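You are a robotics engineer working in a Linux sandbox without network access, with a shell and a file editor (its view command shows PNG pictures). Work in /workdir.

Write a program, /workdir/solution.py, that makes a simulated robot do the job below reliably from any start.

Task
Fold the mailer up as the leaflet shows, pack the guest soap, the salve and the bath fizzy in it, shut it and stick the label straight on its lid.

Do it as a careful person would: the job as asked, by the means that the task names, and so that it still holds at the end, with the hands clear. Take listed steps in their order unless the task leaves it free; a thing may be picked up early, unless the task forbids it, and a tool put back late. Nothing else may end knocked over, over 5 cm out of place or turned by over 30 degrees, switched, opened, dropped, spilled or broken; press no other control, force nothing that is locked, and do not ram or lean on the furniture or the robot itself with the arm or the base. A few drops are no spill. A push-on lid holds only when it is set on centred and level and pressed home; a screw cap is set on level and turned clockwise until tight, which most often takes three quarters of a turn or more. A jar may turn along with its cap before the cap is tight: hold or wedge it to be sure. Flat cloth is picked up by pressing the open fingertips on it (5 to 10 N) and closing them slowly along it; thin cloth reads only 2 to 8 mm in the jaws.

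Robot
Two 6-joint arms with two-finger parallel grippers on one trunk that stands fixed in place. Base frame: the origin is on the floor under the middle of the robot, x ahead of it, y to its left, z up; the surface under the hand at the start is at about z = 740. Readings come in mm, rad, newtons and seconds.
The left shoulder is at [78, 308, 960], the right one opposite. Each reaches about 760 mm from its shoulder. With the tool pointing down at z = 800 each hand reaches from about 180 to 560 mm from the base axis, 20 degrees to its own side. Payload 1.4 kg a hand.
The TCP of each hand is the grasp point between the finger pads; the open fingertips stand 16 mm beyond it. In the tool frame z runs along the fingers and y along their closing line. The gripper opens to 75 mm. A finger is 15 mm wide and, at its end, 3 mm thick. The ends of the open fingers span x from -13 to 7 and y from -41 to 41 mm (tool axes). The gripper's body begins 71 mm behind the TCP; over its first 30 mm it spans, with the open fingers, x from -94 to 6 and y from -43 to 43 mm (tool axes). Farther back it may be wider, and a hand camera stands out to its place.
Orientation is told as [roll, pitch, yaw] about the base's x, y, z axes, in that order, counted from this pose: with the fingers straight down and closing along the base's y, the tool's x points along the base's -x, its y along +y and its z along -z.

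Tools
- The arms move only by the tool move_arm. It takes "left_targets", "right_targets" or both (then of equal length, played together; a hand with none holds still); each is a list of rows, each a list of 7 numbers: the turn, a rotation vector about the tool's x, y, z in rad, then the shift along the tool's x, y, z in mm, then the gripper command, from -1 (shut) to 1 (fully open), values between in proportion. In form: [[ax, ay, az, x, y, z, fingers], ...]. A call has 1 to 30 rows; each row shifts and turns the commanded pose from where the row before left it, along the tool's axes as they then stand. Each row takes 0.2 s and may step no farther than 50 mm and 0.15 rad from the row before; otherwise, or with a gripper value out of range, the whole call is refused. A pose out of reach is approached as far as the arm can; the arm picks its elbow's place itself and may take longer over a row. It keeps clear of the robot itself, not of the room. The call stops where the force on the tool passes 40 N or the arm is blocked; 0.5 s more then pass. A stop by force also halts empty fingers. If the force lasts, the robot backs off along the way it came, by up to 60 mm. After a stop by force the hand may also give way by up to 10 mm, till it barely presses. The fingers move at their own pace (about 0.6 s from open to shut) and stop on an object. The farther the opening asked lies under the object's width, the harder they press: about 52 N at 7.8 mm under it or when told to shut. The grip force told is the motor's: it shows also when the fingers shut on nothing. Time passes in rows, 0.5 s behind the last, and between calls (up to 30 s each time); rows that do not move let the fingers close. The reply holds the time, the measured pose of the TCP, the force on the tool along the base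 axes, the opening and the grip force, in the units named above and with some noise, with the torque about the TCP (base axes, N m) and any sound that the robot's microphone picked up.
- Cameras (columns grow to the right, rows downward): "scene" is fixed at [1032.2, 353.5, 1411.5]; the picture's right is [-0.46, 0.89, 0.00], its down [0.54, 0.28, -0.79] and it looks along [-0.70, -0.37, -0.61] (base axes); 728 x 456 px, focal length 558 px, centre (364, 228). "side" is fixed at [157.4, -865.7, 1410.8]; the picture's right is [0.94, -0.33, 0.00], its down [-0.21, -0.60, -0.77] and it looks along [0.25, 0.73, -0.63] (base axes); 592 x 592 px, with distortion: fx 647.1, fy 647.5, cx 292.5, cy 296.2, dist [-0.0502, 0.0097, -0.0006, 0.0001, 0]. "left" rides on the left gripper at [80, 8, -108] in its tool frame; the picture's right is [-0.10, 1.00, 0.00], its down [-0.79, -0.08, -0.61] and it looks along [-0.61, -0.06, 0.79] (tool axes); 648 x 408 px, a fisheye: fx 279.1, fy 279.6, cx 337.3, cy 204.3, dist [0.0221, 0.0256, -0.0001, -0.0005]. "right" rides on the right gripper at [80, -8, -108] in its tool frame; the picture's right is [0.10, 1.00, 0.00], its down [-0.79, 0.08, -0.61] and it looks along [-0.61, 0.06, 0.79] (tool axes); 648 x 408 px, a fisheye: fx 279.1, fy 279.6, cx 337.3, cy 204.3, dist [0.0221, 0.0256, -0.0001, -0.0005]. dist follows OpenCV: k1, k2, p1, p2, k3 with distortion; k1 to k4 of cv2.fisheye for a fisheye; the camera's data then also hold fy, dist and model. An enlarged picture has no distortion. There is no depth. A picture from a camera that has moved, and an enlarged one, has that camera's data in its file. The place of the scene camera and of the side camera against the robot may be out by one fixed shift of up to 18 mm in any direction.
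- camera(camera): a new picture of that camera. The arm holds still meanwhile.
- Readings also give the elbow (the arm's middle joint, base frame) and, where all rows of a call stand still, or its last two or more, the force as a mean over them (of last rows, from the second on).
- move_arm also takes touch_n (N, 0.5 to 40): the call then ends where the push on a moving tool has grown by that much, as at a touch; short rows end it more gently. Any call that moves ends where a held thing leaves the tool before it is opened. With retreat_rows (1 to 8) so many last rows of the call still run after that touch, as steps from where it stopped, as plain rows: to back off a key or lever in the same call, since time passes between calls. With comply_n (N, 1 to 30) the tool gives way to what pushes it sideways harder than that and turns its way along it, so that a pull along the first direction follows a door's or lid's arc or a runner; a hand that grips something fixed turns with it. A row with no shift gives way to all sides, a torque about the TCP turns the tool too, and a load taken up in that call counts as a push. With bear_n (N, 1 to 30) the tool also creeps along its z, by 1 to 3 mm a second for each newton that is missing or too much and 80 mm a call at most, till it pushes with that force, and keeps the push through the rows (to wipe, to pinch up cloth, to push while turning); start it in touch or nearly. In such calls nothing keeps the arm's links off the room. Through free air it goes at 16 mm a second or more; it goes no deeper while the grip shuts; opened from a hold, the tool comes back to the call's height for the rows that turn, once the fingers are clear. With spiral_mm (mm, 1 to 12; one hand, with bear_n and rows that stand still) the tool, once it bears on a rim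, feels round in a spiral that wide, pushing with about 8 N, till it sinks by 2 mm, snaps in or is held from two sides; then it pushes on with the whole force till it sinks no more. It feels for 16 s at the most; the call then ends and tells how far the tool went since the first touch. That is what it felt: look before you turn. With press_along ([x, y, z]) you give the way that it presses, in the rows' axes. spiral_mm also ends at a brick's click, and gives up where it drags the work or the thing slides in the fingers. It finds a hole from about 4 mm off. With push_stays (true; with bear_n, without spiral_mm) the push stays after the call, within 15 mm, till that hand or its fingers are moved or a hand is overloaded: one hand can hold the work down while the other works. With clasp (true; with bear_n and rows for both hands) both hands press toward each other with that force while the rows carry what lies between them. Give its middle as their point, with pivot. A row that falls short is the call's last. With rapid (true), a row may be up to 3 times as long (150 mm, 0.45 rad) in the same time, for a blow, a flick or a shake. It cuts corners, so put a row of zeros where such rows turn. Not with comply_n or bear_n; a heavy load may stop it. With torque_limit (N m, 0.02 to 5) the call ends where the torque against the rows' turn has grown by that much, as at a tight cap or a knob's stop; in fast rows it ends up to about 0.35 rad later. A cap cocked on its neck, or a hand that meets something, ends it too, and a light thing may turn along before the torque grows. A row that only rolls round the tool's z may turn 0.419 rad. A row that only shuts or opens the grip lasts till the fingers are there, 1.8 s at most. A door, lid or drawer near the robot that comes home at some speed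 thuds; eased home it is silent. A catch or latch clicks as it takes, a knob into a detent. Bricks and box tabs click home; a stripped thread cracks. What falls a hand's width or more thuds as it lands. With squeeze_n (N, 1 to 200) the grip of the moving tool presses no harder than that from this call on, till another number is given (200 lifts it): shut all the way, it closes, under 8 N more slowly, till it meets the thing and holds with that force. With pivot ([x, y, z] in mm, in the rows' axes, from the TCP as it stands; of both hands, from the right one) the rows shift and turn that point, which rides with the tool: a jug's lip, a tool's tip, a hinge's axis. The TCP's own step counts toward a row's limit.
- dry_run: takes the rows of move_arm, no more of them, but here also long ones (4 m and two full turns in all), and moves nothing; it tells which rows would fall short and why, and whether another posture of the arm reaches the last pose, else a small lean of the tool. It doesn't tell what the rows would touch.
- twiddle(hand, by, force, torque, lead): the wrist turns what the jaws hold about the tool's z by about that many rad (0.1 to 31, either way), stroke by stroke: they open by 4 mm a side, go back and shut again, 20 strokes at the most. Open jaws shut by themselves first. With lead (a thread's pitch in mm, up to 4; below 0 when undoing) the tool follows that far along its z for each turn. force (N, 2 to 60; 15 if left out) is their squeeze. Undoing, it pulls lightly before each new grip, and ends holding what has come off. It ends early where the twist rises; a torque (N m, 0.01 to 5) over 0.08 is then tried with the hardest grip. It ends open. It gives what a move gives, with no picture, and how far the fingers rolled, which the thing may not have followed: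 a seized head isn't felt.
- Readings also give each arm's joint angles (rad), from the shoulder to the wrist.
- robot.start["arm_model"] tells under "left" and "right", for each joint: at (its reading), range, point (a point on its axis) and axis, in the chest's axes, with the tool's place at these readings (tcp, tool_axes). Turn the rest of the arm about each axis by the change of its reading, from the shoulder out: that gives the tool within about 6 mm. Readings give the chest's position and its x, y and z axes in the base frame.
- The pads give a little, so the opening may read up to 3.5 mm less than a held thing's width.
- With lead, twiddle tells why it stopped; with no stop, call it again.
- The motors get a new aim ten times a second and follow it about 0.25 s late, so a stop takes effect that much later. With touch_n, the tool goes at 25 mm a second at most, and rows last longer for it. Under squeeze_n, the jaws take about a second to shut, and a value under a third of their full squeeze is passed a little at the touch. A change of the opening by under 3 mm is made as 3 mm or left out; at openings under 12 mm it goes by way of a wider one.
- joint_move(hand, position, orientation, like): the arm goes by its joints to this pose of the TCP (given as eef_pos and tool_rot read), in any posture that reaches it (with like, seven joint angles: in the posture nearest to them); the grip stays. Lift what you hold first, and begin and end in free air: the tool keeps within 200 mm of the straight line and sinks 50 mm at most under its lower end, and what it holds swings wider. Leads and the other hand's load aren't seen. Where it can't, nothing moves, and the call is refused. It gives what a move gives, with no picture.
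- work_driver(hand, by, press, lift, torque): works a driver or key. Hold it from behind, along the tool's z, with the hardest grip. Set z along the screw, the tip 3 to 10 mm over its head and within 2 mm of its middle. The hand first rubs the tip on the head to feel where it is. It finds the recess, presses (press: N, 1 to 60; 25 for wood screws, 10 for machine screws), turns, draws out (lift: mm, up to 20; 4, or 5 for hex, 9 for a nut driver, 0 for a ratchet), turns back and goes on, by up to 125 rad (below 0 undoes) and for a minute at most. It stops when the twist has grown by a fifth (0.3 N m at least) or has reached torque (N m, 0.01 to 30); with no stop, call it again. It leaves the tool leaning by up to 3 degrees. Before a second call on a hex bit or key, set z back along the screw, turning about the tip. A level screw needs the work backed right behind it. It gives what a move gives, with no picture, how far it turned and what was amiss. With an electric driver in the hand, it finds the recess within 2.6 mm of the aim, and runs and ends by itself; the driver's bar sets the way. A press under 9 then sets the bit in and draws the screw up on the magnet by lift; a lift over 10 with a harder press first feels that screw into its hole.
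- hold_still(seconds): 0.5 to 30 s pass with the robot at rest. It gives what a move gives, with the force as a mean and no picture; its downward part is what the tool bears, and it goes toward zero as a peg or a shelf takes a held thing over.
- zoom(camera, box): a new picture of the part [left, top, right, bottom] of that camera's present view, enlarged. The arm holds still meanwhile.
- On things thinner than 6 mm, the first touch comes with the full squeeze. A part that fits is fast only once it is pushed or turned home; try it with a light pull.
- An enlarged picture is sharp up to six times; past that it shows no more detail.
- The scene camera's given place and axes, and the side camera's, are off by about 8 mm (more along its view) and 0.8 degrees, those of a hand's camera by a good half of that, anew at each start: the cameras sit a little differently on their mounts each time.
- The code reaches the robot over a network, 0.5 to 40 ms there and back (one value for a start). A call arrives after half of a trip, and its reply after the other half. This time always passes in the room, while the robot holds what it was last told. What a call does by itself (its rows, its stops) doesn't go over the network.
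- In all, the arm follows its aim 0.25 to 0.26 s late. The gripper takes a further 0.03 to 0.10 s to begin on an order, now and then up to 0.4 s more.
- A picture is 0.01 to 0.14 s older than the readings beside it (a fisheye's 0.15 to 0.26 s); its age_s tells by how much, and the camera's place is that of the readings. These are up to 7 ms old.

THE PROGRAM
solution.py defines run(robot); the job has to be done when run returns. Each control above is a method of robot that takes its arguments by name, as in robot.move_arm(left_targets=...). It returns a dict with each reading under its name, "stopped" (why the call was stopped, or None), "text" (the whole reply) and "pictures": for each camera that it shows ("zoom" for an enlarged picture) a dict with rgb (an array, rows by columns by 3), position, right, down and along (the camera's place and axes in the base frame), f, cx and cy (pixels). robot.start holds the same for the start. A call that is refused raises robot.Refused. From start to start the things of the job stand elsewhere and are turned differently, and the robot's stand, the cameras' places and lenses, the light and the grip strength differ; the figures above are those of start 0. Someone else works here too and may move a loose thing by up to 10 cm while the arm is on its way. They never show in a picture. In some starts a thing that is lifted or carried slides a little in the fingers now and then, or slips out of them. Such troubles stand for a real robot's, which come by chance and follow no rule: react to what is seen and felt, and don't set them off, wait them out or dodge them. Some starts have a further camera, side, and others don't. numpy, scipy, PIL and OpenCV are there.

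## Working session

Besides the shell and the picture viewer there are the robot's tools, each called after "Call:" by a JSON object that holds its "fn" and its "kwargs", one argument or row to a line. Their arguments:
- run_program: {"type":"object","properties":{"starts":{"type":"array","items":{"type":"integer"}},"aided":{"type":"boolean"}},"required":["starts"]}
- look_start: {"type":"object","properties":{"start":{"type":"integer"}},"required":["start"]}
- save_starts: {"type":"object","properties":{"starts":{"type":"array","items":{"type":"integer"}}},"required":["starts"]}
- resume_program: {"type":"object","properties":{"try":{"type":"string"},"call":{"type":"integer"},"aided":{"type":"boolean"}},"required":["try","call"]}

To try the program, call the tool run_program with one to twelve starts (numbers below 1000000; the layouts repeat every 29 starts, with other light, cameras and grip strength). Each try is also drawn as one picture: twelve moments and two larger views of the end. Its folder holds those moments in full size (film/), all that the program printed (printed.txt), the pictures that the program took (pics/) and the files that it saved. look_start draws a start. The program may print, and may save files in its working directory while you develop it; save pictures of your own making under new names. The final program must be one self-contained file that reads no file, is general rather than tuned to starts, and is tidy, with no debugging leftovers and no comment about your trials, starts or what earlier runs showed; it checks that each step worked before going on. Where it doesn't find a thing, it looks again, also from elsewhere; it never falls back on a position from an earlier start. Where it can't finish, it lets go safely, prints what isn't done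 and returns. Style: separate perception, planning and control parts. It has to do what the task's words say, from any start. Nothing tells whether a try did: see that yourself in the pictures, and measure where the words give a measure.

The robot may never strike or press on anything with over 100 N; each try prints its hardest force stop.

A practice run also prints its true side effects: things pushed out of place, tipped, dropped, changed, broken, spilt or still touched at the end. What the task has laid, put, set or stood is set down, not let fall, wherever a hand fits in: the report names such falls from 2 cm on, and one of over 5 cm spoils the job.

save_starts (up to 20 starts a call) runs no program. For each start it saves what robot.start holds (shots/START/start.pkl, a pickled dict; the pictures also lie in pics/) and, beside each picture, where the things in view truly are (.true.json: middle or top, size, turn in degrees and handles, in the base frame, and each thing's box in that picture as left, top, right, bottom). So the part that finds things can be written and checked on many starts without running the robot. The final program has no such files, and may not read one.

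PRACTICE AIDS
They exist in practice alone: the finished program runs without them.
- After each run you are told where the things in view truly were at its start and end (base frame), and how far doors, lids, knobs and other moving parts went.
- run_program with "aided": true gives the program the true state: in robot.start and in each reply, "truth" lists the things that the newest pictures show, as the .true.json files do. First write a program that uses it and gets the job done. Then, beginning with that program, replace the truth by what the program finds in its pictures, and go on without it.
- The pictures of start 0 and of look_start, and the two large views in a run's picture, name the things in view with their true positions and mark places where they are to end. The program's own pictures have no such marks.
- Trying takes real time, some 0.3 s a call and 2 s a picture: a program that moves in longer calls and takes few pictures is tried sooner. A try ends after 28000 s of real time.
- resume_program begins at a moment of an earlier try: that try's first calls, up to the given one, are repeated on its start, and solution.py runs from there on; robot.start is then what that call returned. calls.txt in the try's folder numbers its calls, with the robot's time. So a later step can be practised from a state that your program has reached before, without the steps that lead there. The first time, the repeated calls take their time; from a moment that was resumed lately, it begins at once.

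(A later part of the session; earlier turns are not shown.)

View /workdir/runs/112_start28/pics/000_scene.png

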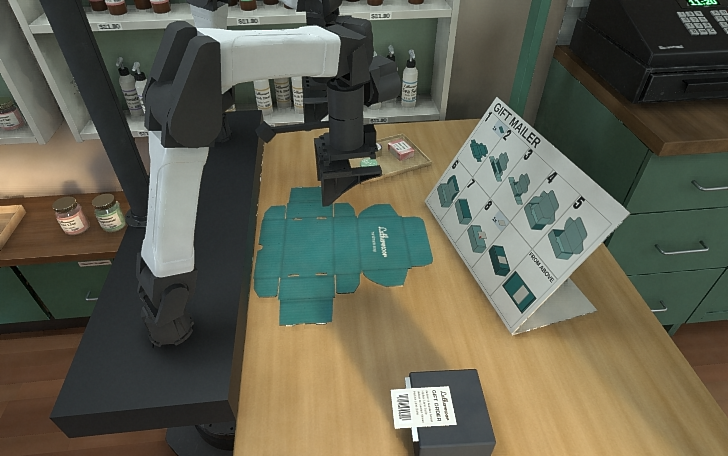

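```bash
cd /workdir && cat src/32_things.py; cat > tmp/v5.py <<'E'
from vw import *
import glob,re
seen=set()
for d in sorted(glob.glob('runs/1[01]*_start*'))[::-1]:
    try: m=re.search(r'find_leaflet (\S+)',open(d+'/log.txt',errors='ignore').read())
    except Exception: continue
    if not m: continue
    with open(d+'/views.pkl','rb') as f:
        for _ in range(4):
            x=pickle.load(f); t=[t for t in x['truth'] if 'leaflet' in t['name'] or 'instruction' in t['name']]
            if t: break
    if t: print(int(d.split('start')[1])%29,m[1],t[0].get('centre'),t[0].get('yaw'),t[0].get('size'))
    elif not seen: seen.add(1); print([t['name'] for t in x['truth']])
E
./py tmp/v5.py | sort -n | awk '{printf "%s%s", $0, (NR%2?"   ##   ":"\n")}' | head -50
```

```text
def rim(corners, z, step=12.0):
    """Points along a level polygon, so close that a fisheye doesn't bend the lines between them."""
    corners = np.asarray(corners, float)
    points = np.vstack([np.linspace(a, b, 1 + int(np.linalg.norm(b - a) / step), endpoint=False)
                        for a, b in zip(corners, np.roll(corners, -1, 0))])
    return np.c_[points, np.full(len(points), z)]


def rectangle(x, y):
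    return [(x, y), (-x, y), (-x, -y), (x, -y)]


class Silhouette:
    """Tells how well a body, given as rims, covers what has its colours in some pictures."""

    def __init__(self, views, colours):
        self.views = [(view, view.evidence(*colours)) for view in views]

    def covered(self, rims):
        points, ends = np.vstack(rims), np.cumsum([len(points) for points in rims])[:-1]
        for view, evidence in self.views:
            mask = np.zeros(evidence.shape, np.uint8)
            for pixels in np.split(np.round(16 * view.pixels(points)).astype(np.int32), ends):
                cv2.fillPoly(mask, [pixels], 1, shift=4)
            yield evidence[mask.view(bool)]

    def score(self, rims):
        return sum(values.sum() for values in self.covered(rims))

    def share(self, rims):
        """How much of what the body covers, but for what hides it, has its colours."""
        values = np.concatenate(list(self.covered(rims)))
        return (values > 0).sum() / max(np.count_nonzero(values), len(values) / 3, 100)


def climb(merit, start, steps, halvings=4):
    """The top of a function, found by steps along each axis that get ever shorter."""
    best, top = np.array(start, float), merit(np.array(start, float))
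    for scale in 0.5 ** np.arange(halvings + 1):
        origin = None
        while origin is not best:
            origin = best
            for step in [*np.diag(steps), *-np.diag(steps), None]:
                trial = 2 * best - origin if step is None else best + scale * step
                value = merit(trial)
                if value > top:
                    best, top = trial, value
    return best


def moved(frame, x, y, turn, rise=0.0, tilt=0.0):
    return frame @ pose((x, y, rise), rotation(np.radians([tilt, 0, turn])))


DISC = arc(0, 0, 24, 0, 345, 24)
LABEL = [rim(rectangle(30, 45), 0)]
# For each thing: its colours and those round it, its rims, and the steps by which it may be `moved`.
LOOKS = {"guest soap": (("pink cream white pale grey", "wood"), [rim(rectangle(35, 24), z) for z in range(0, 25, 3)], (8, 8, 8)),
         "salve": (("white pale grey", "wood"), [rim(DISC, 22)], (8, 8, 0)),
         "bath fizzy": (("green", "wood"), [rim(DISC, z) for z in range(1, 23, 3)], (8, 8, 0)),
         "label": (("white", "wood pale grey black"), LABEL, (8, 8, 8)),
         "loose label": (("white pale", "wood teal"), LABEL, (6, 6, 6))}


def fit_thing(views, name, guess, turns=(0,)):
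    """A good's or the label's frame, from its outline near a guess; None if it doesn't show there."""
    colours, rims, steps = LOOKS[name]
    silhouette = Silhouette(views, colours)

    def body(change, scale=1.0):
        return [apply(moved(guess, *change), points * (scale, scale, 1)) for points in rims]

    def merit(change):
        return silhouette.score(body(change)) if np.hypot(*change[:2]) < 30 else -np.inf

    best = max((climb(merit, turn * np.eye(len(steps))[2], steps) for turn in turns), key=merit)
    stands_out = silhouette.share(body(best)) > max(0.62, silhouette.share(body(best, 1.45)) + 0.27)
    return moved(guess, *best) if stands_out else None


def sight_thing(view, name, guess):
    """The frame nearest to a guess that lies on a camera's line of sight to a thing; None if it doesn't show."""
    seen = fit_thing([view], name, guess)
    if seen is None:
        return None
    shift, ray = (seen - guess)[:3, 3], unit((seen - view.pose)[:3, 3])
    return pose(shift - (shift @ ray) * ray) @ guess


def find_goods(views, names, region):
    """The frames of those of these goods that the pictures show in a region, near each other."""
    def allowed(points):
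        spans = [np.linalg.norm((points - frame[:3, 3])[..., :2], axis=-1) for frame in goods.values()]
        return np.all([region(points), *((span > 40) & (span < 300) for span in spans)], 0)

    goods = {}
    for name, colour, radius in (("bath fizzy", "green", 22), ("guest soap", "pink", 40), ("salve", "white", 20)):
        if name in names:
            guess = find_shape(views, (colour, "wood"), lambda points: np.linalg.norm(points, axis=-1) - radius,
                               TRAY_FLOOR + 20, allowed=allowed) @ pose((0, 0, TRAY_FLOOR))
            frame = fit_thing(views, name, guess, (0, 45, 90, 135) if name == "guest soap" else (0,))
            if frame is not None:
                goods[name] = frame
    return goods


def find_label(views):
    guess = find_shape(views, ("white", "pale grey black"), lambda points: box_distance(points, 0, (30, 45)), LABEL_HEIGHT,
                       range(-150, -29, 10), lambda points: box_distance(points[..., :2], (465, -425), (265, 225)) < 0)
    frame = fit_thing(views, "label", guess @ pose((0, 0, LABEL_HEIGHT)))
    return {} if frame is None else {"label": frame}


def find_table_edge(views, blank):
    """The x at which the table begins: most pictures show bright wood behind it and something darker before it."""
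    near = apply(blank, mailer_points({}))[:, 0].min()
    grid, votes = table_grid(4)[:55, 120:235] + (near - 120, 0, 0), 0.0
    for view in views:
        pixels = view.pixels(grid)
        bright, kind = (sample(image, pixels) for image in (view.rgb[..., 1], view.evidence("wood", "teal")))
        open_to_view = view.shows(pixels) & (kind > -0.1)
        votes += ((bright[4:] > 1.3 * bright[:-4]) & (kind[4:] > 0.9) & open_to_view[:-4] & open_to_view[4:]).sum(1)
    return grid[2 + ndimage.gaussian_filter1d(votes, 1.5).argmax(), 0, 0]


def find_leaflet(views, blank):
    """The frame at the foot of the white board that stands behind the blank."""
    middle = (apply(blank, PANELS["tuck"].samples)[:, 0].max() + 280, blank[1, 3])
    return find_shape(views, ("white pale grey", "wood"), lambda points: box_distance(points, (0, 15), (205, 15)),
                      0, range(-110, -69, 2), lambda points: box_distance(points[..., :2], middle, (300, 250)) < 0)


['mailer', 'guest soap', 'mailer inside', 'salve', 'bath fizzy', 'label', 'mailer right inner wall', 'mailer left inner wall', 'mailer right wall top', 'mailer left wall top', 'mailer right outer wall', 'mailer right back ear', 'mailer left outer wall', 'gift order tray', 'label feeder', 'mailer right front ear']   ##   
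```

```bash
cd /workdir && sed -n 5,16p vw.py; cat > tmp/v5.py <<'E'
from vw import *
import glob,re,json
R={}
for d in sorted(glob.glob('runs/1[01]*_start*'))[::-1]:
    try: m=re.search(r'find_leaflet (\S+)',open(d+'/log.txt',errors='ignore').read())
    except Exception: continue
    if m: R.setdefault(int(d.split('start')[1])%29,[]).append((d,eval(m[1])))
ims=[]
for l in sorted(R):
    print(l,[p[1] for d,p in R[l]],end='; ')
    d,p=R[l][0]
    with open(d+'/views.pkl','rb') as f:
        while True:
            x=pickle.load(f)
            if x['cam']=='scene': break
    v=decode([x])['scene']; im=np.clip(v.rgb,0,255).astype(np.uint8).copy()
    F=on_table(*p)@turn_about((0,0,0),RIGHTWARD,-20)
    px=v.pixels(apply(F,[(-205,0,0),(205,0,0),(205,0,200),(-205,0,200)]))
    cv2.polylines(im,[px.round().astype(np.int32)],True,(255,0,0),2)
    cv2.putText(im,str(l),(10,60),0,2,(255,255,0),4)
    ims.append(cv2.resize(im,(260,170),interpolation=cv2.INTER_AREA))
ims+=[ims[0]*0]*(-len(ims)%6)
cv2.imwrite('tmp/m.png',np.vstack([np.hstack(ims[i:i+6]) for i in range(0,len(ims),6)])[:,:,::-1])
E
./py tmp/v5.py
```

```text
def load(d,want=''):
    out=[]
    with open(d+'/views.pkl','rb') as f:
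        while True:
            try: x=pickle.load(f)
            except EOFError: return out
            if want in x['tag']:
                v=View.__new__(View); v.__dict__.update(x); v.rgb=cv2.imdecode(x['rgb'],1).astype(np.float32); out.append(v)
def montage(ims,cols,w=480,name='/workdir/tmp/m.png'):
    ims=[cv2.resize(np.clip(i,0,255).astype(np.uint8),(w,int(i.shape[0]*w/i.shape[1])),interpolation=cv2.INTER_AREA) for i in ims]; h=max(i.shape[0] for i in ims)
    ims=[np.pad(i,((0,h-i.shape[0]),(0,0),(0,0))) for i in ims]; ims+=[ims[0]*0]*(-len(ims)%cols)
    cv2.imwrite(name,np.vstack([np.hstack(ims[i:i+cols]) for i in range(0,len(ims),cols)])[:,:,::-1])
0 [-230, -215, -230]; 1 [-20, -25, -35]; 2 [-245, -245, -245]; 3 [-55, -60, -60, -45]; 4 [-55, -55, -55]; 5 [-95, -100, -80, -95]; 6 [-135, -130, -150, -150]; 7 [-165, -155, -165, -150, -170, -170]; 8 [-75, -100, -85]; 9 [-110, -105, -100]; 10 [-50, -50, -50, -50, -35, -35]; 11 [-155, -155, -160]; 12 [-90, -90, -95]; 13 [-135, -135, -135]; 14 [-85, -80, -75, -75]; 15 [-215, -205, -230, -210, -205]; 16 [-20, -30, -25]; 17 [-170, -180, -170]; 18 [10, 15, 15]; 19 [-190, -185, -190, -190]; 20 [-100]; 21 [-55]; 22 [-170]; 23 [-175]; 24 [-185]; 25 [-110]; 26 [-85]; 27 [-135]; 28 [-90]; 
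```

View /workdir/tmp/m.png

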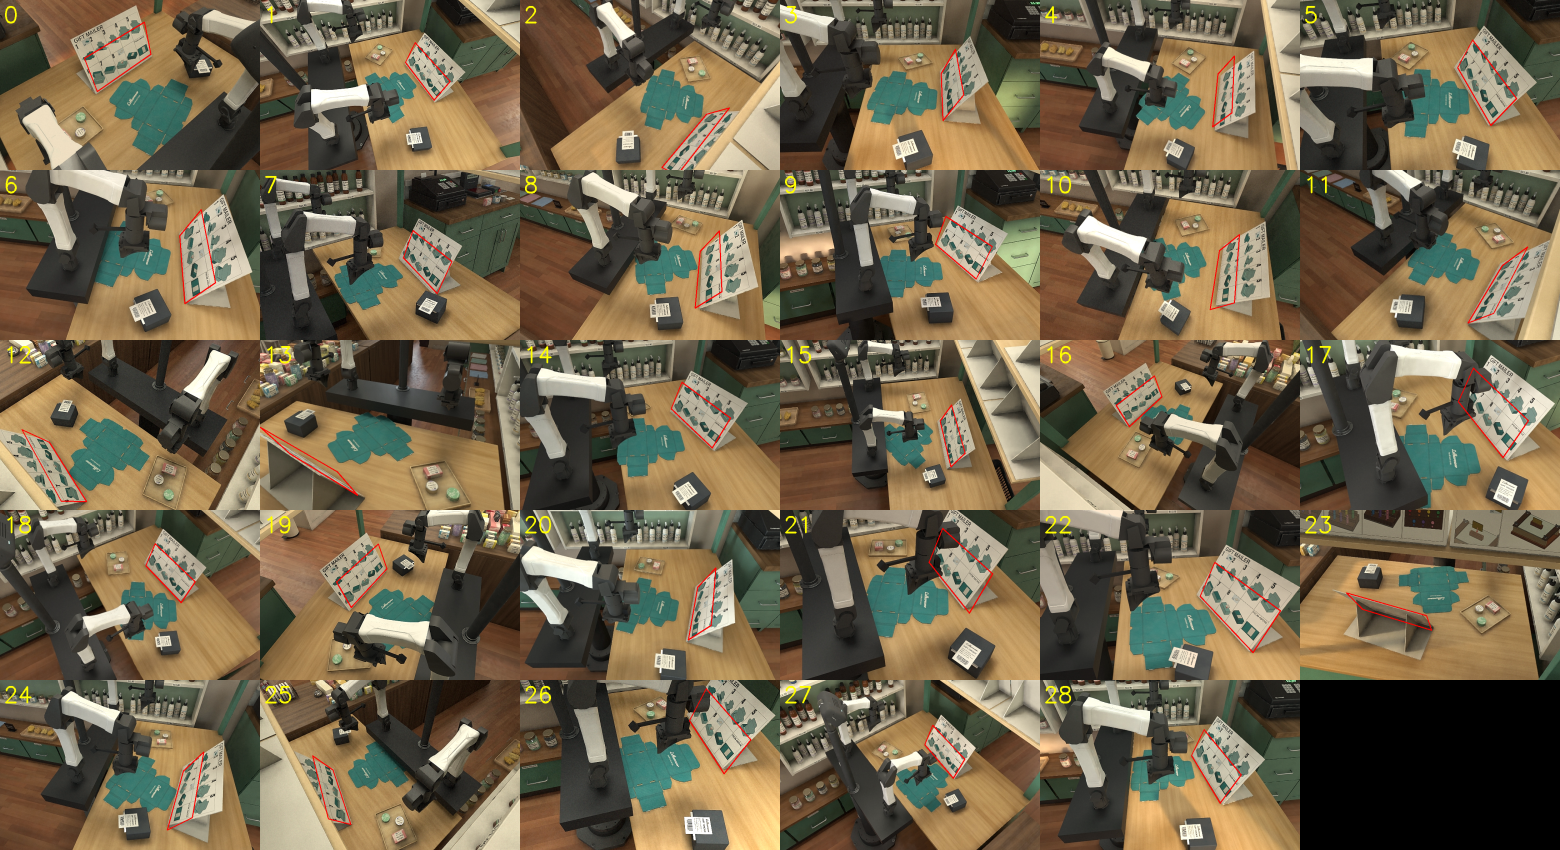

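```bash
cd /workdir && cp -r src tmp/src_112
cat > tmp/e.py <<'E'
from rep import *
rep('src/42_room.py','''        self.blocks["leaflet"] = (foot @ turn_about((0, 0, 0), RIGHTWARD, -20), (0, 200, 0), (900, 200, 400))
''','''        board = foot @ turn_about((0, 0, 0), RIGHTWARD, -20)
        self.blocks |= {"leaflet": (board, (0, 200, 0), (245, 200, 400)), "behind": (board, (0, 320, 0), (900, 200, 400))}
''','''(self.clearance(points, "leaflet", "beyond") > 20) & (points[..., 0] > self.table_edge) & (points[..., 1] > -150)''',
'''((self.clearance(points, "leaflet", "behind", "beyond") > 20)
                & (points[..., 0] > self.table_edge) & (points[..., 1] > -150))''')
rep('src/45_folds.py','''def drag(hand, motion, spot, heading, *lean):''','''def drag(hand, motion, newtons, spot, heading, *lean):''',
'pull = 12 * (DOWN + 0.5 * unit(poses[-1][:3, 3] - poses[0][:3, 3]))','pull = newtons * DOWN + 6 * unit(poses[-1][:3, 3] - poses[0][:3, 3])',
'touch.but(force=12 * DOWN)]\n            + [touch.but(pose=p','touch.but(force=newtons * DOWN)]\n            + [touch.but(pose=p',
'def plan_drag(room, box, goal):','def plan_drag(room, box, goal, newtons):',
'drag(hand, inverse(box) @ goal, (*spot','drag(hand, inverse(box) @ goal, newtons, (*spot',
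'def roll_tuck():','def roll_tuck(lid=0.0):',
'''    steps = [straddling_tuck(*step) for step in ((0, 44, 50, -28), (2, 70, 60, -24), (3, 100, 60, -18),
                                                 (3, 125, 55, -10), (3, 150, 35, -7))]
    return [steps[0].but((0, 8, 12), back=15), *steps]
''','''    steps = [straddling_tuck(*step, max(lean, lid - 49)) for *step, lean in (
        (0, 44, 50, -28), (2, 70, 60, -24), (3, 100, 60, -18), (3, 125, 55, -10), (3, 150, 35, -7))]
    return with_lid(lid, [steps[0].but((0, 8, 12), back=15), *steps])
''','def lower_lid():','def lower_lid(start=0.0):',
'with_lid(angle, roll_tuck())[-1].but','roll_tuck(max(start, angle))[-1].but',
'''(62, 72, 32, -48, 3), (78, 72, 32, -46, 5), (79, 74, 33, -30, 5), (79, 76, 38, -14, 5), (80, 78, 52, 0, 5),
        (91, 80, 64, 0, 6)''','''(62, 72, 32, -48, 3), (77, 72, 32, -46, 4), (77, 74, 33, -26, 4), (76, 75, 37, -10, 3), (76, 76, 42, 0, 3),
        (77, 78, 60, 0, 3), (91, 80, 64, 0, 6)''')
rep('src/48_places.py','''        "ears": ({"front": 87, "back": 50}, 75,
                 {"left": ends(*fold_ear("front", 87, 115), *fold_ear("back", 87, 115), take_ears()),
                  "right": ends(*fold_ear("front", 87, 142), *fold_ear("back", 52, 142), stand_back_wall(52))}),
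''','''        "first ear": ({"front": 87, "back": 50}, 75, {"left": [holding_front(90)], "right": ends(*fold_ear("front", 87, 142))}),
        "ears": ({"front": 87, "back": 50}, 75,
                 {"left": ends([holding_front(90)], *fold_ear("front", 87, 115), *fold_ear("back", 87, 115), take_ears()),
                  "right": ends(*fold_ear("back", 52, 142), stand_back_wall(52))}),
''')
rep('src/60_job.py','''        wanted = min(22, room_for(self.room, "flat", goal).min())
''','''        wanted, newtons = min(22, room_for(self.room, "flat", goal).min()), 12
''','''            self.drag(plan_drag(self.room, self.box, step_towards(self.room, self.box, goal)))
            self.observe()
''','''            before = self.box
            self.drag(plan_drag(self.room, self.box, step_towards(self.room, self.box, goal), newtons))
            self.observe()
            if np.dot(separation(before, self.box), (1, 150)) < 6:
                newtons = min(newtons + 4, 24)
''','''        self.carry("left", self.better_place("ears", "right side", "left side"), 0)
        self.go("left", [holding_front(90).but(force=2 * DOWN)])
        self.angles["front"] = 88
''','''        self.angles["front"] = 88

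    def move_by_front_wall(self, *stages):
        goal = self.better_place(*stages)
        if goal is not None:
            self.go("left", [holding_front(100).but((0, 0, 5))])
            self.carry("left", goal, 0)
        self.go("left", [holding_front(90).but(force=2 * DOWN)])
''','''    def fold_ears(self, hand, degrees):
        for wall in ("front", "back"):
            self.line_up(hand, fold_ear(wall, self.angles[wall], degrees)[0][0], "back")
            push, leave = fold_ear(wall, self.angles[wall], degrees)
            self.go(hand, push)
            self.rig.wait(SETTING_TIME)
            self.go(hand, leave, 80)
            self.angles[f"{hand} {wall} ear"] = sprung_back(degrees)
''','''    def turn_ear_in(self, hand, wall, degrees):
        self.line_up(hand, fold_ear(wall, self.angles[wall], degrees)[0][0], "back")
        push, leave = fold_ear(wall, self.angles[wall], degrees)
        self.go(hand, push)
        self.rig.wait(SETTING_TIME)
        self.go(hand, leave, 80)
        self.angles[f"{hand} {wall} ear"] = sprung_back(degrees)
''','''        self.take_front_wall()
        if self.angles["right outer"] > 20:
            self.flatten_wing("right")
        self.fold_ears("right", OVERFOLD)
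''','''        self.take_front_wall()
        self.move_by_front_wall("first ear", "ears", "right side")
        if self.angles["right outer"] > 20:
            self.flatten_wing("right")
        self.turn_ear_in("right", "front", OVERFOLD)
        self.move_by_front_wall("ears", "right side", "left side")
        self.turn_ear_in("right", "back", OVERFOLD)
''','''        self.fold_ears("left", 132)
''','''        for wall in ("front", "back"):
            self.turn_ear_in("left", wall, 132)
''')
cut('src/60_job.py','    def roll_tuck_in(self):','    def press_lid_home','''    def roll_tuck_in(self):
        """The left hand steadies the lid by its flap, while the right one rolls the tuck round."""
        if not self.holds("left"):
            self.pinch_flap("right")
            self.release_flap("right")
            self.pinch_flap("left")
        roll = roll_tuck(self.angles["lid"])
        self.do("right", roll)
        self.angles["tuck"] = 75
        if self.held_off("right", -DOWN) > 8:
            self.go("right", roll[::-1])
            self.flap_angle -= 3
            raise Failure("a flap is in the tuck's way")
        self.release_flap("left")

    def swing_lid_down(self):
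        swing = lower_lid(self.angles["lid"])
        self.go("right", swing[:3])
        self.angles |= {"lid": 42, "tuck": 142}
        self.observe(None, "lid", "pitch")
        if self.angles["pitch"] < -6 or self.angles["lid"] < 30:
            self.go("right", swing[2::-1])
            self.angles |= {"lid": 0, "tuck": 75}
            self.flap_angle += 3
            raise Failure("the flaps don't go into the box")
        with contextlib.suppress(Blocked):
            self.go("right", swing[3:])
            self.rig.wait(3)
        self.withdraw("right", (0, 0, 10), (0, 0, 110))
        self.angles |= {"pitch": 0, "lid": 90, "tuck": 115}

    def shut_lid(self):
        """With the lid part way down, its flaps are in the box already; farther down, so is its tuck."""
        if self.angles["lid"] < 30:
            self.roll_tuck_in()
            self.swing_lid_down()
        elif self.angles["lid"] < TUCKED_LID:
            self.do("right", roll_tuck(self.angles["lid"])[1:])
            self.swing_lid_down()

''')
rep('src/60_job.py','self.angles["lid"] > 55','self.angles["lid"] > TUCKED_LID',
'''    "shut the lid": ([Job.roll_tuck_in, Job.shut_lid], ["lid", "tuck"]),
    "press the lid home": ([Job.press_lid_home], ["lid"]),
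''','''    "shut the lid": ([Job.shut_lid, Job.press_lid_home], ["lid", "tuck"]),
''')
E
cat rep.py; PYTHONPATH=. python tmp/e.py; cat src/40_plan.py; grep -n "def press_lid_home" -B3 -A3 src/60_job.py
```

```text
def rep(f,*pairs):
    s=open(f).read()
    for a,b in zip(pairs[::2],pairs[1::2]):
        assert a in s,(f,a); s=s.replace(a,b)
    open(f,'w').write(s)
def cut(f,a,b,new):
    s=open(f).read(); i=s.index(a); j=s.index(b,i+1) if b else len(s); open(f,'w').write(s[:i]+new+s[j:])
# ======================================================================================
# Planning
# ======================================================================================

OVERFOLD = 142.0    # card that is held this far over springs back to nearly square
HELD_BACK_WALL = 86.5   # any lower and its ears are too high for the side walls, higher and its flaps are in their way
SETTING_TIME = 5.0  # s for which a crease is held bent
DRAG_EXCESS = 1.15  # fingertips creep on the card that they drag
THRUST = 12.0       # N against a cut edge, so that friction can lift it
ELBOW_ROOM = 25.0   # what an arm keeps free around it on its way
FORK = 40.0         # opening of a hand that has one finger under a panel and one over it


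def sprung_back(degrees):
    """Where a crease comes to rest after it was held at this angle."""
    return 0.61 * degrees - 3.5


def grip(position, heading=-90.0, lean=(0.0, 0.0)):
    """A fingertip pose.

    With the fingers straight down, `heading` is the direction (degrees from X) in which the
    camera stands out; the hand is then leant over its tips by `lean` degrees towards X and Y.
    """
    upright = np.array([[cosd(heading), sind(heading), 0], [sind(heading), -cosd(heading), 0],
                        [0, 0, -1]]).T
    return pose(position, rotation(np.radians([-lean[1], lean[0], 0])) @ upright)


def rest_pose(hand):
    return grip((290, -SIDE[hand] * 310, TABLE_Z + 220), 180)


def survey_poses(hand, blank):
    """Varied poses from which a hand's camera sees most of the flat blank."""
    side = SIDE[hand]
    x, y, _ = apply(blank, (0, 30, 0))
    frame = on_table(np.clip(x, 320, 420), y, -90)
    wishes = [(0, 30, 150, 0, (0, 0)), (60, 20, 105, 0, (40, 0)), (90, -10, 105, 60, (35, -10)),
              (0, -10, 115, 110, (10, 10)), (-40, 10, 105, 50, (-15, 0)), (0, 40, 110, 10, (0, -25)),
              (90, 30, 105, -50, (15, -10)), (60, 0, 110, -30, (20, 20)), (-30, 10, 105, 20, (30, 10))]
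    poses = []
    for aside, ahead, up, turn, lean in wishes:
        for back in range(0, 200, 20):
            wish = frame @ grip((side * (aside + back), ahead - 0.6 * back, up), -90 + side * turn,
                                (side * lean[0], lean[1]))
            if joint_margin(hand, wish) > 0.2:
                poses.append(wish)
                break
    return poses


def facing_pose(room, frame, obstacles):
    """A pose from which the left hand's camera looks at the upper face of something in the other hand."""
    def option(bearing, elevation, distance):
        aside = np.array([cosd(bearing), sind(bearing)])
        camera = frame[:3, 3] + distance * np.r_[cosd(elevation) * aside, sind(elevation)]
        tip = grip(camera, bearing, (79 - elevation) * aside) @ pose(-CAMERA_FROM_TIP)
        return min(room.space("left", tip, obstacles), 28) - bearing / 5 + elevation / 5 - distance / 20, tip

    return max(itertools.starmap(option, itertools.product(range(50, 121, 10), (45, 52, 60), (195, 215, 235))),
               key=lambda choice: choice[0])[1]


def viewing_pose(room, hand, point, obstacles, height=150):
    """A pose, about this far over the table, from which a hand's camera looks down on a point."""
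    def merit(choice):
        back, turn, pitch = choice
        tip = tip_for(*choice)
        off_axis = np.degrees(np.arccos(unit(apply(inverse(tip), point) - CAMERA_FROM_TIP) @ (-0.3, 0, 0.95)))
        return 3 * min(room.space(hand, tip, obstacles), 25) - back / 10 - abs(turn) / 10 - max(off_axis - 8, 0)

    def tip_for(back, turn, pitch):
        heading = homeward + turn
        direction = np.array([cosd(heading), sind(heading)])
        return grip((*point[:2] + back * direction, TABLE_Z + height), heading, pitch * direction)

    homeward = np.degrees(np.arctan2(*(SHOULDER * (1, SIDE[hand], 1) - point)[1::-1]))
    return tip_for(*max(itertools.product(range(-40, 241, 40), (0, -45, 45, -90, 90), range(-20, 31, 10)), key=merit))


516-            self.do("right", roll_tuck(self.angles["lid"])[1:])
517-            self.swing_lid_down()
518-
519:    def press_lid_home(self):
520-        self.observe(None, "lid")
521-        for _ in attempts("the lid doesn't stay shut"):
522-            require(self.angles["lid"] > TUCKED_LID, "the tuck has sprung out of the box")
```

```bash
cd /workdir && cat > tmp/e.py <<'E'
from rep import *
rep('src/40_plan.py','SETTING_TIME = 5.0','TUCKED_LID = 60.0   # a lid that is this far down has its tuck behind the front wall\nSETTING_TIME = 5.0')
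E
PYTHONPATH=. python tmp/e.py; cat src/47_pack.py | sed -n 1,76p; ./py tmp/v3.py | awk 'NR%2==0' ; cat > tmp/v6.py <<'E'
import sys; sys.argv=['','runs/112_start26/ck_shut_lid.pkl']
from v1 import *
for box in (job.box,on_table(371,-24,-93)):
  for lid in (0,20,35,48,58): print(lid,[why2(room,'right',box@s.pose) for s in roll_tuck(lid)])
  print([why2(room,'right',box@s.pose) for s in lower_lid()])
E
./py tmp/v6.py
```

```text
LABEL_SPOT = pose((21, 1, 60))


def holding_label(tilt, slant, heading, opening=0.0):
    """Fingers round the near end of a label that lies at the origin; they bend that end up by `tilt`."""
    spot = np.array([slant / 4, -33, 0])
    flat = Waypoint(spot, heading, (0, -90), opening)
    return flat.but(pose=turn_about((0, -22, 0), RIGHTWARD, -tilt) @ turn_about(spot, -DOWN, slant) @ flat.pose)


def hanging_label(hold):
    """The frame of the held label, which droops a little, in that of the fingertips."""
    return moved(inverse(holding_label(6, *hold[1:]).pose), 0, 0, 0, -6.5, -14)


def label_balls(hold):
    """Balls round the held label's free end, in the frame of the fingertips."""
    return [(*apply(hanging_label(hold), (x, 40, 0)), 10) for x in (-25, 0, 25)]


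def label_aim(slip):
    """Where to aim a label that has slid in the fingers; a slip within the measuring error counts less."""
    change = place_of(slip)
    return moved(LABEL_SPOT, *change * np.clip((change / (14, 14, 7)) ** 2, (0.3, 0.6, 0), 1))


def plan_label(room, label, box):
    """The room (mm) that the right arm has, and its holds on the label at the feeder and on the lid."""
    def room_to_take(hold):
        return min(room.margin("right", label @ step.pose) for step in take_label(hold)[:3:2])

    def room_to_lay(hold):
        stroke = placed(LABEL_SPOT, leave_label(lay_label(hold)[-1]))[1:]
        over_lid = box_distance(finger_edges(stroke[0].pose, stroke[0].opening), 0, (98, 57, 60)).min()
        return min(14 + 3 * over_lid, *(room.margin("right", box @ step.pose) for step in stroke))

    def best_hold(room_to, turn):
        return max((min(22, room_to((tilt, *turn))) - tilt / 4, (tilt, *turn)) for tilt in range(24, 55, 6))

    options = [(best_hold(room_to_take, turn), best_hold(room_to_lay, turn))
               for turn in itertools.product(range(-40, 41, 10), (0, 180))]
    (first, take), (second, lay) = max(options, key=lambda holds: holds[0][0] + holds[1][0] - abs(holds[0][1][1]) / 20)
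    return min(first + take[0] / 4, second + lay[0] / 4), take, lay


def take_label(hold):
    around = holding_label(*hold, 28).but((0, 3, -5))
    pinch = holding_label(*hold).but((0, 4, 2))
    return [around.but((0, -35, 8)), around, pinch, pinch, pinch.but((0, 0, 25)), pinch.but((0, -5, 75))]


def lay_label(hold):
    """The hanging label's far end meets the lid first, and the rest is rolled down from there."""
    pinch = holding_label(*hold)
    origin = pinch.but(-pinch.pose[:3, 3] * (0, 1, 1))
    stroke = [origin.but((-1, 47 - 77.5 * cosd(slope), 77.5 * sind(slope))) for slope in np.linspace(hold[0] + 16, 9, 6)]
    return [stroke[0].but((0, 0, 25)), *stroke]


def leave_label(pinch):
    apart = pinch.but(opening=12)
    return [apart, apart, apart.but((0, -32, 0))]


def dab(y):
    """The left hand's fingertips press the label down at one spot."""
    touch = Waypoint(apply(LABEL_SPOT, (0, y, 0)) * (-1, 1, 1), -10, (44, 16)).against(DOWN)
    return [touch.but((0, 0, 10)), touch.but(force=10 * DOWN), touch.but(force=10 * DOWN), touch.but((0, 0, 10))]


def nudge():
    """A push on the end of the front wall turns the shut box a little."""
    touch = Waypoint((85, -62, 30), 0, (10, -20))
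    return [touch.but(shift) for shift in ((0, -20, 60), (0, -15, 0), (0, 25, 0), (0, -10, 0), (0, -20, 60))]


1 front Y,z [-26.  71.] rear [-4. 94.] F [ 0.  0. -3.]
1 front Y,z [-34.  54.] rear [-12.  77.] F [ 0.  0. -4.]
1 front Y,z [-43.  63.] rear [-14.  77.] F [ 0.  0. -4.]
1 front Y,z [-51.  73.] rear [-14.  79.] F [ 0.  0. -3.]
1 front Y,z [-58.  79.] rear [-16.  79.] F [ 0.  0. -3.]
1 front Y,z [-78.  78.] rear [-18.  78.] F [ 0.  0. -3.]
1 front Y,z [-86.  60.] rear [-22.  60.] F [ 0.  0. -6.]
1 front Y,z [-86.  60.] rear [-22.  60.] F [  0.   0. -22.]
misread {'left': array([1., 3., 4.]), 'right': array([-1.,  6.,  2.])} edge 154.6368357388327
trunk [0. 0. 0.]; beyond [  0. 910.   0.]; leaflet [615. -85. -88.]; tray [424. 219. -67.]; feeder [ 374. -536. -105.]; label [ 374. -536. -105.]; 
0 ['91J4+', '102J4+', '99J4+', '94J4+', '79J4+', '75J4+']
20 ['97J3+', '92J3+', '93J3+', '99J3+', '114J3+', '120J3+']
35 ['80J3+', '77J3+', '72J3+', '69J3+', '77J3+', '84J3+']
48 ['69J3+', '66J3+', '63J3+', '63J3+', '66J3+', '68J3+']
58 ['57S4', '60J3+', '53S13', '53S13', '61S13', '66J3+']
['114J4+', '100J3+', '70J3+', '67S13', '61S13', '100J3+', '116J4+', '91J4+', '93J4+', '102J4+', '102J4+']
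0 ['91J4+', '102J4+', '99J4+', '96J4+', '84J4+', '81J4+']
20 ['98J3+', '93J3+', '93J3+', '98J3+', '110J3+', '115J3+']
35 ['84J3+', '80J3+', '75J3+', '71J3+', '77J3+', '83J3+']
48 ['69S4', '65S4', '60S4', '60S13', '63S13', '67S13']
58 ['43S4', '44S4', '47S4', '44S13', '51S13', '58S13']
['116J4+', '97J3+', '70J3+', '58S13', '51S13', '99J3+', '118J4+', '95J4+', '98J4+', '107J4+', '107J4+']
```

```bash
cd /workdir && cat > tmp/v7.py <<'E'
from vw import *
import glob
D={}; M=[]
for f in sorted(glob.glob('runs/1[01]*_start*/ck_place_blank.pkl'))[::-1]:
    try: j=ck(f)
    except Exception as e: continue
    r=j.room; M.append(r.misread); l=int(f.split('start')[1].split('/')[0])%29
    D.setdefault(l,dict(edge=r.table_edge,box=j.box,leaflet=r.blocks['leaflet'][0]@turn_about((0,0,0),RIGHTWARD,20),label=j.label,goods=j.goods,tray=r.blocks['tray'][0]))
pickle.dump((D,M),open('tmp/layouts29.pkl','wb'))
print(len(D),len(M),np.std([m[h] for m in M for h in HANDS],0).round(),np.abs([m[h] for m in M for h in HANDS]).max(0).round())
A=[]
for l in sorted(D):
    d=D[l]; b=place_of(d['box'])
    row=np.r_[d['edge'],b-(d['edge'],0,0),np.concatenate([place_of(d[k])-(d['edge'],0,0) for k in('leaflet','tray','label')])]; A.append(row)
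A=np.array(A); np.set_printoptions(linewidth=200,suppress=True)
print('edge box leaflet tray label'); print(A.min(0).round()); print(A.mean(0).round()); print(A.max(0).round())
ys=A[:,[2,5,8,11]]; print(np.cov(ys.T).round()); print(np.corrcoef(A.T)[0].round(1))
E
./py tmp/v7.py
```

```text
29 82 [7. 6. 4.] [27. 20. 17.]
edge box leaflet tray label
[ 146.   54. -216. -123.  401. -245. -108.  101.  179. -173.  153. -536. -128.]
[ 194.  134.  -96.  -93.  463. -117.  -91.  264.  283.   40.  246. -449.  -92.]
[ 302.  191.   -5.  -56.  488.   10.  -74.  368.  368.  157.  320. -356.  -55.]
[[4305. 2041. 2579. 2175.]
 [2041. 4269. 2182. 1596.]
 [2579. 2182. 2861. 1877.]
 [2175. 1596. 1877. 2713.]]
[ 1.   0.5  0.3 -0.2  0.4  0.4  0.1 -0.1  0.1  0.1  0.2  0.3 -0.1]
```

```bash
cd /workdir && cat > tmp/mc.py <<'E'
from vw import *
import sys,time
D,M=pickle.load(open('tmp/layouts29.pkl','rb'))
def why2(room,hand,tip,opening=None):
    a=joint_angles(hand,tip); e=2*np.degrees(np.r_[a-JOINT_LOW,JOINT_HIGH-a]); C={f'J{e.argmin()%6+1}{"-+"[e.argmin()//6]}':e.min(),'reach':10+spare_reach(a)}
    B=arm_balls(hand,a); d=B[:,2]-TABLE_Z-B[:,3]; C[f'table{d.argmin()}']=d.min()
    for n,(f,m,h) in room.blocks.items():
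        d=box_distance((B[:,:3]-f[:3,3])@f[:3,:3],m,h)-B[:,3]; C[f'{n[:4]}{d.argmin()}']=d.min()
    for n,p in (('T',TRUNK),('S',SHOULDERS)):
        d=box_distance(B[:,:3]+room.misread[hand],*p)-B[:,3]; C[f'{n}{d.argmin()}']=d.min()
    if opening is not None: C['fing']=room.clearance(finger_edges(tip, opening)).min() + 10
    k=min(C,key=C.get); return round(C[k]),hand[0]+':'+k
def worst(room,stage,box):
    v=room_for(room,stage,box); i=v.argmin(); S=[(h,s) for h,st in STAGES[stage][2].items() for s in for_hand(h,st)]
    if i<2: return round(v[i]),('mailer','edge')[i]
    if stage=='packing':
        if i%2: return round(v[i]),'wrist'
        i=i//2+1
    h,s=S[i-2]; return round(v[i]),why2(room,h,box@s.pose,s.opening)[1]+f'@{i-2}'
def stand(d): return np.array([d['edge'],np.mean([d[k][1,3] for k in('box','leaflet','tray','label')]),0])
def make(seed):
    rng=np.random.default_rng(seed)
    for _ in range(200):
        a=D[seed] if seed<29 else D[rng.integers(29)]; T={}
        for k in('box','leaflet','label','goods'):
            d=a if seed<29 else D[rng.integers(29)]; s=pose(stand(a)-stand(d))
            T[k]={n:s@f for n,f in d[k].items()} if k=='goods' else s@d[k]
        r=Room(); r.set_leaflet(T['leaflet']); r.blocks|={n:(T['goods'][n],0,GOODS[n]) for n in GOODS}; r.furnish(T['label'],T['goods']); r.table_edge=a['edge']
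        r.misread=M[rng.integers(len(M))]; P=apply(T['box'],mailer_points({}))
        tray=apply(r.blocks['tray'][0],rim(rectangle(85,110),0)); feeder=apply(T['label'],rim(rectangle(60,60),-75)+(0,38,0))
        c=[r.clearance(P,n).min() for n in('leaflet','tray','feeder')]+[r.clearance(p,'leaflet').min() for p in (tray,feeder)]
        if seed<29 or (np.array(c)>(35,15,15,10,10)).all(): return r,T,c
def chain(seed):
    r,T,c=make(seed); j=Worker.__new__(Worker); j.room=r; j.box=T['box']; O={}
    def mv(*st):
        g=j.better_place(*st); j.box=j.box if g is None else g; O[st[0]]=(*worst(r,st[0],j.box),*place_of(j.box).round().astype(int).tolist())
    def pin(name,spots,stroke,angles,*folds):
        ob=np.vstack([mailer_balls(j.box,angles|f) for f in({},*folds)]+[r.in_the_way('right',j.box@s.pose,s.opening) for s in stroke]); ob=ob[ob[:,2]>TABLE_Z+5]
        p=for_hand('left',plan_pin(r,'left',j.box,spots,ob))
        O[name]=min(why2(r,'left',j.box@p[0].pose),why2(r,'left',j.box@p[1].pose),(round(gap_between(arm_balls('left',joint_angles('left',j.box@p[1].pose)),ob)),'gap'))
    goal=plan_place(r,j.box,'flat','walls'); dr=plan_drag(r,j.box,step_towards(r,j.box,goal),12)
    O['drag']=min(why2(r,h,j.box@s.pose) for h in HANDS for s in for_hand(h,dr[h]))
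    for _ in range(7): j.box=step_towards(r,j.box,goal)
    O['flat']=(*worst(r,'flat',j.box),*place_of(j.box).round().astype(int).tolist())
    g=j.better_place('walls','ears'); hold,bent,slack,_=plan_heave(r,'right',j.box,j.box if g is None else g)
    O['heave']=min(why2(r,'right',j.box@s.pose) for s in swing_lid(hold,bent)+swing_lid(bent,slack))
    pin('pin1',[(x,172) for x in(30,50,70)],lift_flap()[0]+scoop_flap()+[holding_flap(*hold)],{})
    pin('pin2',[(10,y) for y in(-20,-5,10)],swing_lid(hold,bent),{},{'back':bent[0]})
    mv('walls','ears')
    try: plan_second_heave(r,'right',j.box)
    except Failure: O['heave2']=(-99,'')
    mv('first ear','ears','right side'); mv('ears','right side','left side'); mv('right side','left side'); mv('left side','packing'); mv('packing','lid')
    G=dict(T['goods']); ob=np.vstack([r.in_the_way('right',rest_pose('right'),0),mailer_balls(j.box,STAGES['lid'][0])])
    for n,(x,p) in zip(GOODS,BERTHS):
        tip,pitch=plan_pick(r,'left',n,G,reachable_pitches(r,'left',j.box,x,p),ob)
        act=np.degrees(np.arcsin(tip[2,0])); O[n]=min(why2(r,'left',tip),why2(r,'left',pose((0,0,70))@tip),(round(r.space('left',tip,ob,70)),'box'),(round(r.from_rim(apply(tip,[(0,40,0),(0,-40,0)])))+7,'rim'),(round(20-abs(-act-pitch)),'pitch'),
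            *((round(distance_from_good(finger_edges(tip,70),*g))+7,'good') for g in G.items() if g[0]!=n))
        del G[n],r.blocks[n]
    mv('lid')
    for k in range(5):
        sp=plan_label(r,T['label'],j.box)[0]
        if sp>16: break
        t={h:plan_label(r,T['label'],moved(j.box,0,10,15*SIDE[h]))[0] for h in HANDS}; h=max(t,key=t.get)
        if sp>t[h]-2: break
        j.box=moved(j.box,0,10,15*SIDE[h])
    O['label']=(round(sp),k)
    return O
if __name__=='__main__':
    for s in eval(sys.argv[1]):
        O=chain(s); print(s,{k:v for k,v in O.items() if v[0]<7},flush=True)
E
./py - <<'E'
from mc import *
print(np.sort([make(s)[2] for s in range(29)],0)[:3].round())
E
(./py tmp/mc.py "[25,28]+list(range(100,160))" > tmp/mc_a.txt 2>&1 &) ; sleep 2; (./py tmp/mc.py "[21,22]+list(range(200,260))" > tmp/mc_b.txt 2>&1 &); sleep 100; cat tmp/mc_a.txt tmp/mc_b.txt
```

```text
[[ 5. 12. 14. 51. 34.]
 [ 7. 15. 16. 78. 38.]
 [ 9. 18. 20. 80. 48.]]
/workdir/lib.py:1649: RuntimeWarning: divide by zero encountered in scalar divide
  way *= min(1, 75 / (np.hypot(*way[:2]) + 1.3 * abs(way[2])))
25 {'flat': (2, 'r:J5-@15', 248, -195, -91)}
28 {'guest soap': (-8, 'pitch')}
100 {}
101 {'ears': (5, 'r:feed7@26', 343, -128, -90)}
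/workdir/lib.py:1649: RuntimeWarning: divide by zero encountered in scalar divide
  way *= min(1, 75 / (np.hypot(*way[:2]) + 1.3 * abs(way[2])))
21 {'walls': (6, 'l:trun6@1', 353, -130, -88)}
22 {}
200 {}
201 {}
```

```bash
cd /workdir && pkill -f tmp/mc.py; sed -i 's/(35,15,15,10,10)/(5,12,14,45,30)/' tmp/mc.py && cat > tmp/v8.py <<'E'
from mc import *
for s in range(29):
    r,T,c=make(s); G=T['goods']; n='guest soap'; row=[]
    for h in (0,180):
        o=[]
        for p in (5,20,33):
            tip=G[n]@holding_good((0,0,0),h,p)
            m=min(why2(r,'left',tip),why2(r,'left',pose((0,0,70))@tip)); g=min(distance_from_good(finger_edges(tip,70),*g) for g in G.items() if g[0]!=n)
            o.append(f'{m[0]}{m[1][2:]}/{g:.0f}')
        row.append((m[0],o))
    if max(row)[0]<25: print(s,place_of(G[n]).round(),round(r.blocks['beyond'][0][1,3]-500),[o for _,o in row])
E
./py tmp/v8.py
```

```text
3 [524. 278. 115.] 436 [['33gues2/11', '21beyo0/14', '6beyo0/17'], ['6J6+/17', '-7J6+/14', '-27J4+/11']]
7 [692. 309. 151.] 420 [['-14J3-/17', '-14J3-/14', '-14J3-/11'], ['-62J6+/12', '-69J6+/15', '-77J6+/18']]
12 [313. 334. 110.] 482 [['32beyo0/9', '7beyo0/12', '-8beyo0/15'], ['33gues2/15', '21J6+/12', '-1J6+/9']]
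17 [205. 168. -43.] 410 [['-122J6+/17', '-123J6+/14', '-123J6+/11'], ['-2T0/12', '-31T0/15', '-49trun0/18']]
19 [470. 236. -64.] 410 [['-8J6+/16', '-22J6+/14', '-36J6+/11'], ['33gues2/11', '37beyo0/14', '22beyo0/17']]
25 [464. 326. -13.] 421 [['-89J6+/11', '-94J6+/14', '-100J6+/17'], ['31beyo16/16', '25beyo16/13', '19beyo16/10']]
26 [476. 241. -65.] 410 [['-4J6+/10', '-18J6+/13', '-33J6+/16'], ['33gues2/15', '31beyo0/13', '17beyo0/10']]
28 [545. 337. -66.] 454 [['22beyo6/11', '10J6+/14', '-33J4+/17'], ['3beyo0/16', '-21beyo0/13', '-36beyo0/10']]
```

```bash
cd /workdir && cat > tmp/e.py <<'E'
from rep import *
rep('src/48_places.py','''    start = min((np.array([x, y, -90]) for x in range(260, 501, 40) for y in range(-200, 51, 25)),
                key=lambda place: cost(place, ()))
''','''    grid = itertools.product(range(230, 511, 35), range(-200, 51, 25), (-102, -90, -78))
    start = min(map(np.array, grid), key=lambda place: cost(place, ()))
''','way *= min(1, 75 / (np.hypot(*way[:2]) + 1.3 * abs(way[2])))','way /= max(1, (np.hypot(*way[:2]) + 1.3 * abs(way[2])) / 75)')
E
PYTHONPATH=. python tmp/e.py
cat > exp/f2.py <<'E'
def run(robot):
    job=begin(robot)
    if int(robot.start['pictures']['scene']['rgb'][::7,::7].sum())%2:
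        _sw=Job.swing_lid_down
        def swing_lid_down(job):
            Job.swing_lid_down=_sw; s=lower_lid(); say('INJECTED lid')
            job.go('right',s[:5]); job.rig.wait(3); job.go('right',[s[3],s[2]]+roll_tuck(45)[:0:-1]); job.withdraw('right',(0,0,60))
            job.angles|={"pitch": 0, "lid": 90, "tuck": 115}
        Job.swing_lid_down=swing_lid_down
    steps(job)
E
./py - <<'E'
from mc import *
r,T,c=make(25); t=time.time(); r.misread={'left': np.array([-18., -16.,   8.]), 'right': np.array([-27.,   4.,  17.])}
b=T['box']
for st in (('flat','walls'),('walls','ears'),('first ear','ears','right side'),('ears','right side','left side')):
    t=time.time(); b=plan_place(r,b,*st); print(st[0],place_of(b).round(),worst(r,st[0],b),round(time.time()-t,1))
E
python build.py exp/f2.py
(./py tmp/mc.py "range(100,170)" > tmp/mc_a.txt 2>&1 &) ; sleep 2; (./py tmp/mc.py "range(200,270)" > tmp/mc_b.txt 2>&1 &)
```

```text
flat [228. -36. -70.] (23, 'r:J3+@15') 3.1
walls [ 382.  -75. -103.] (21, 'l:T6@1') 3.7
first ear [379. -76. -90.] (26, 'mailer') 4.1
ears [ 384. -130. -103.] (25, 'r:leaf6@31') 8.1
```

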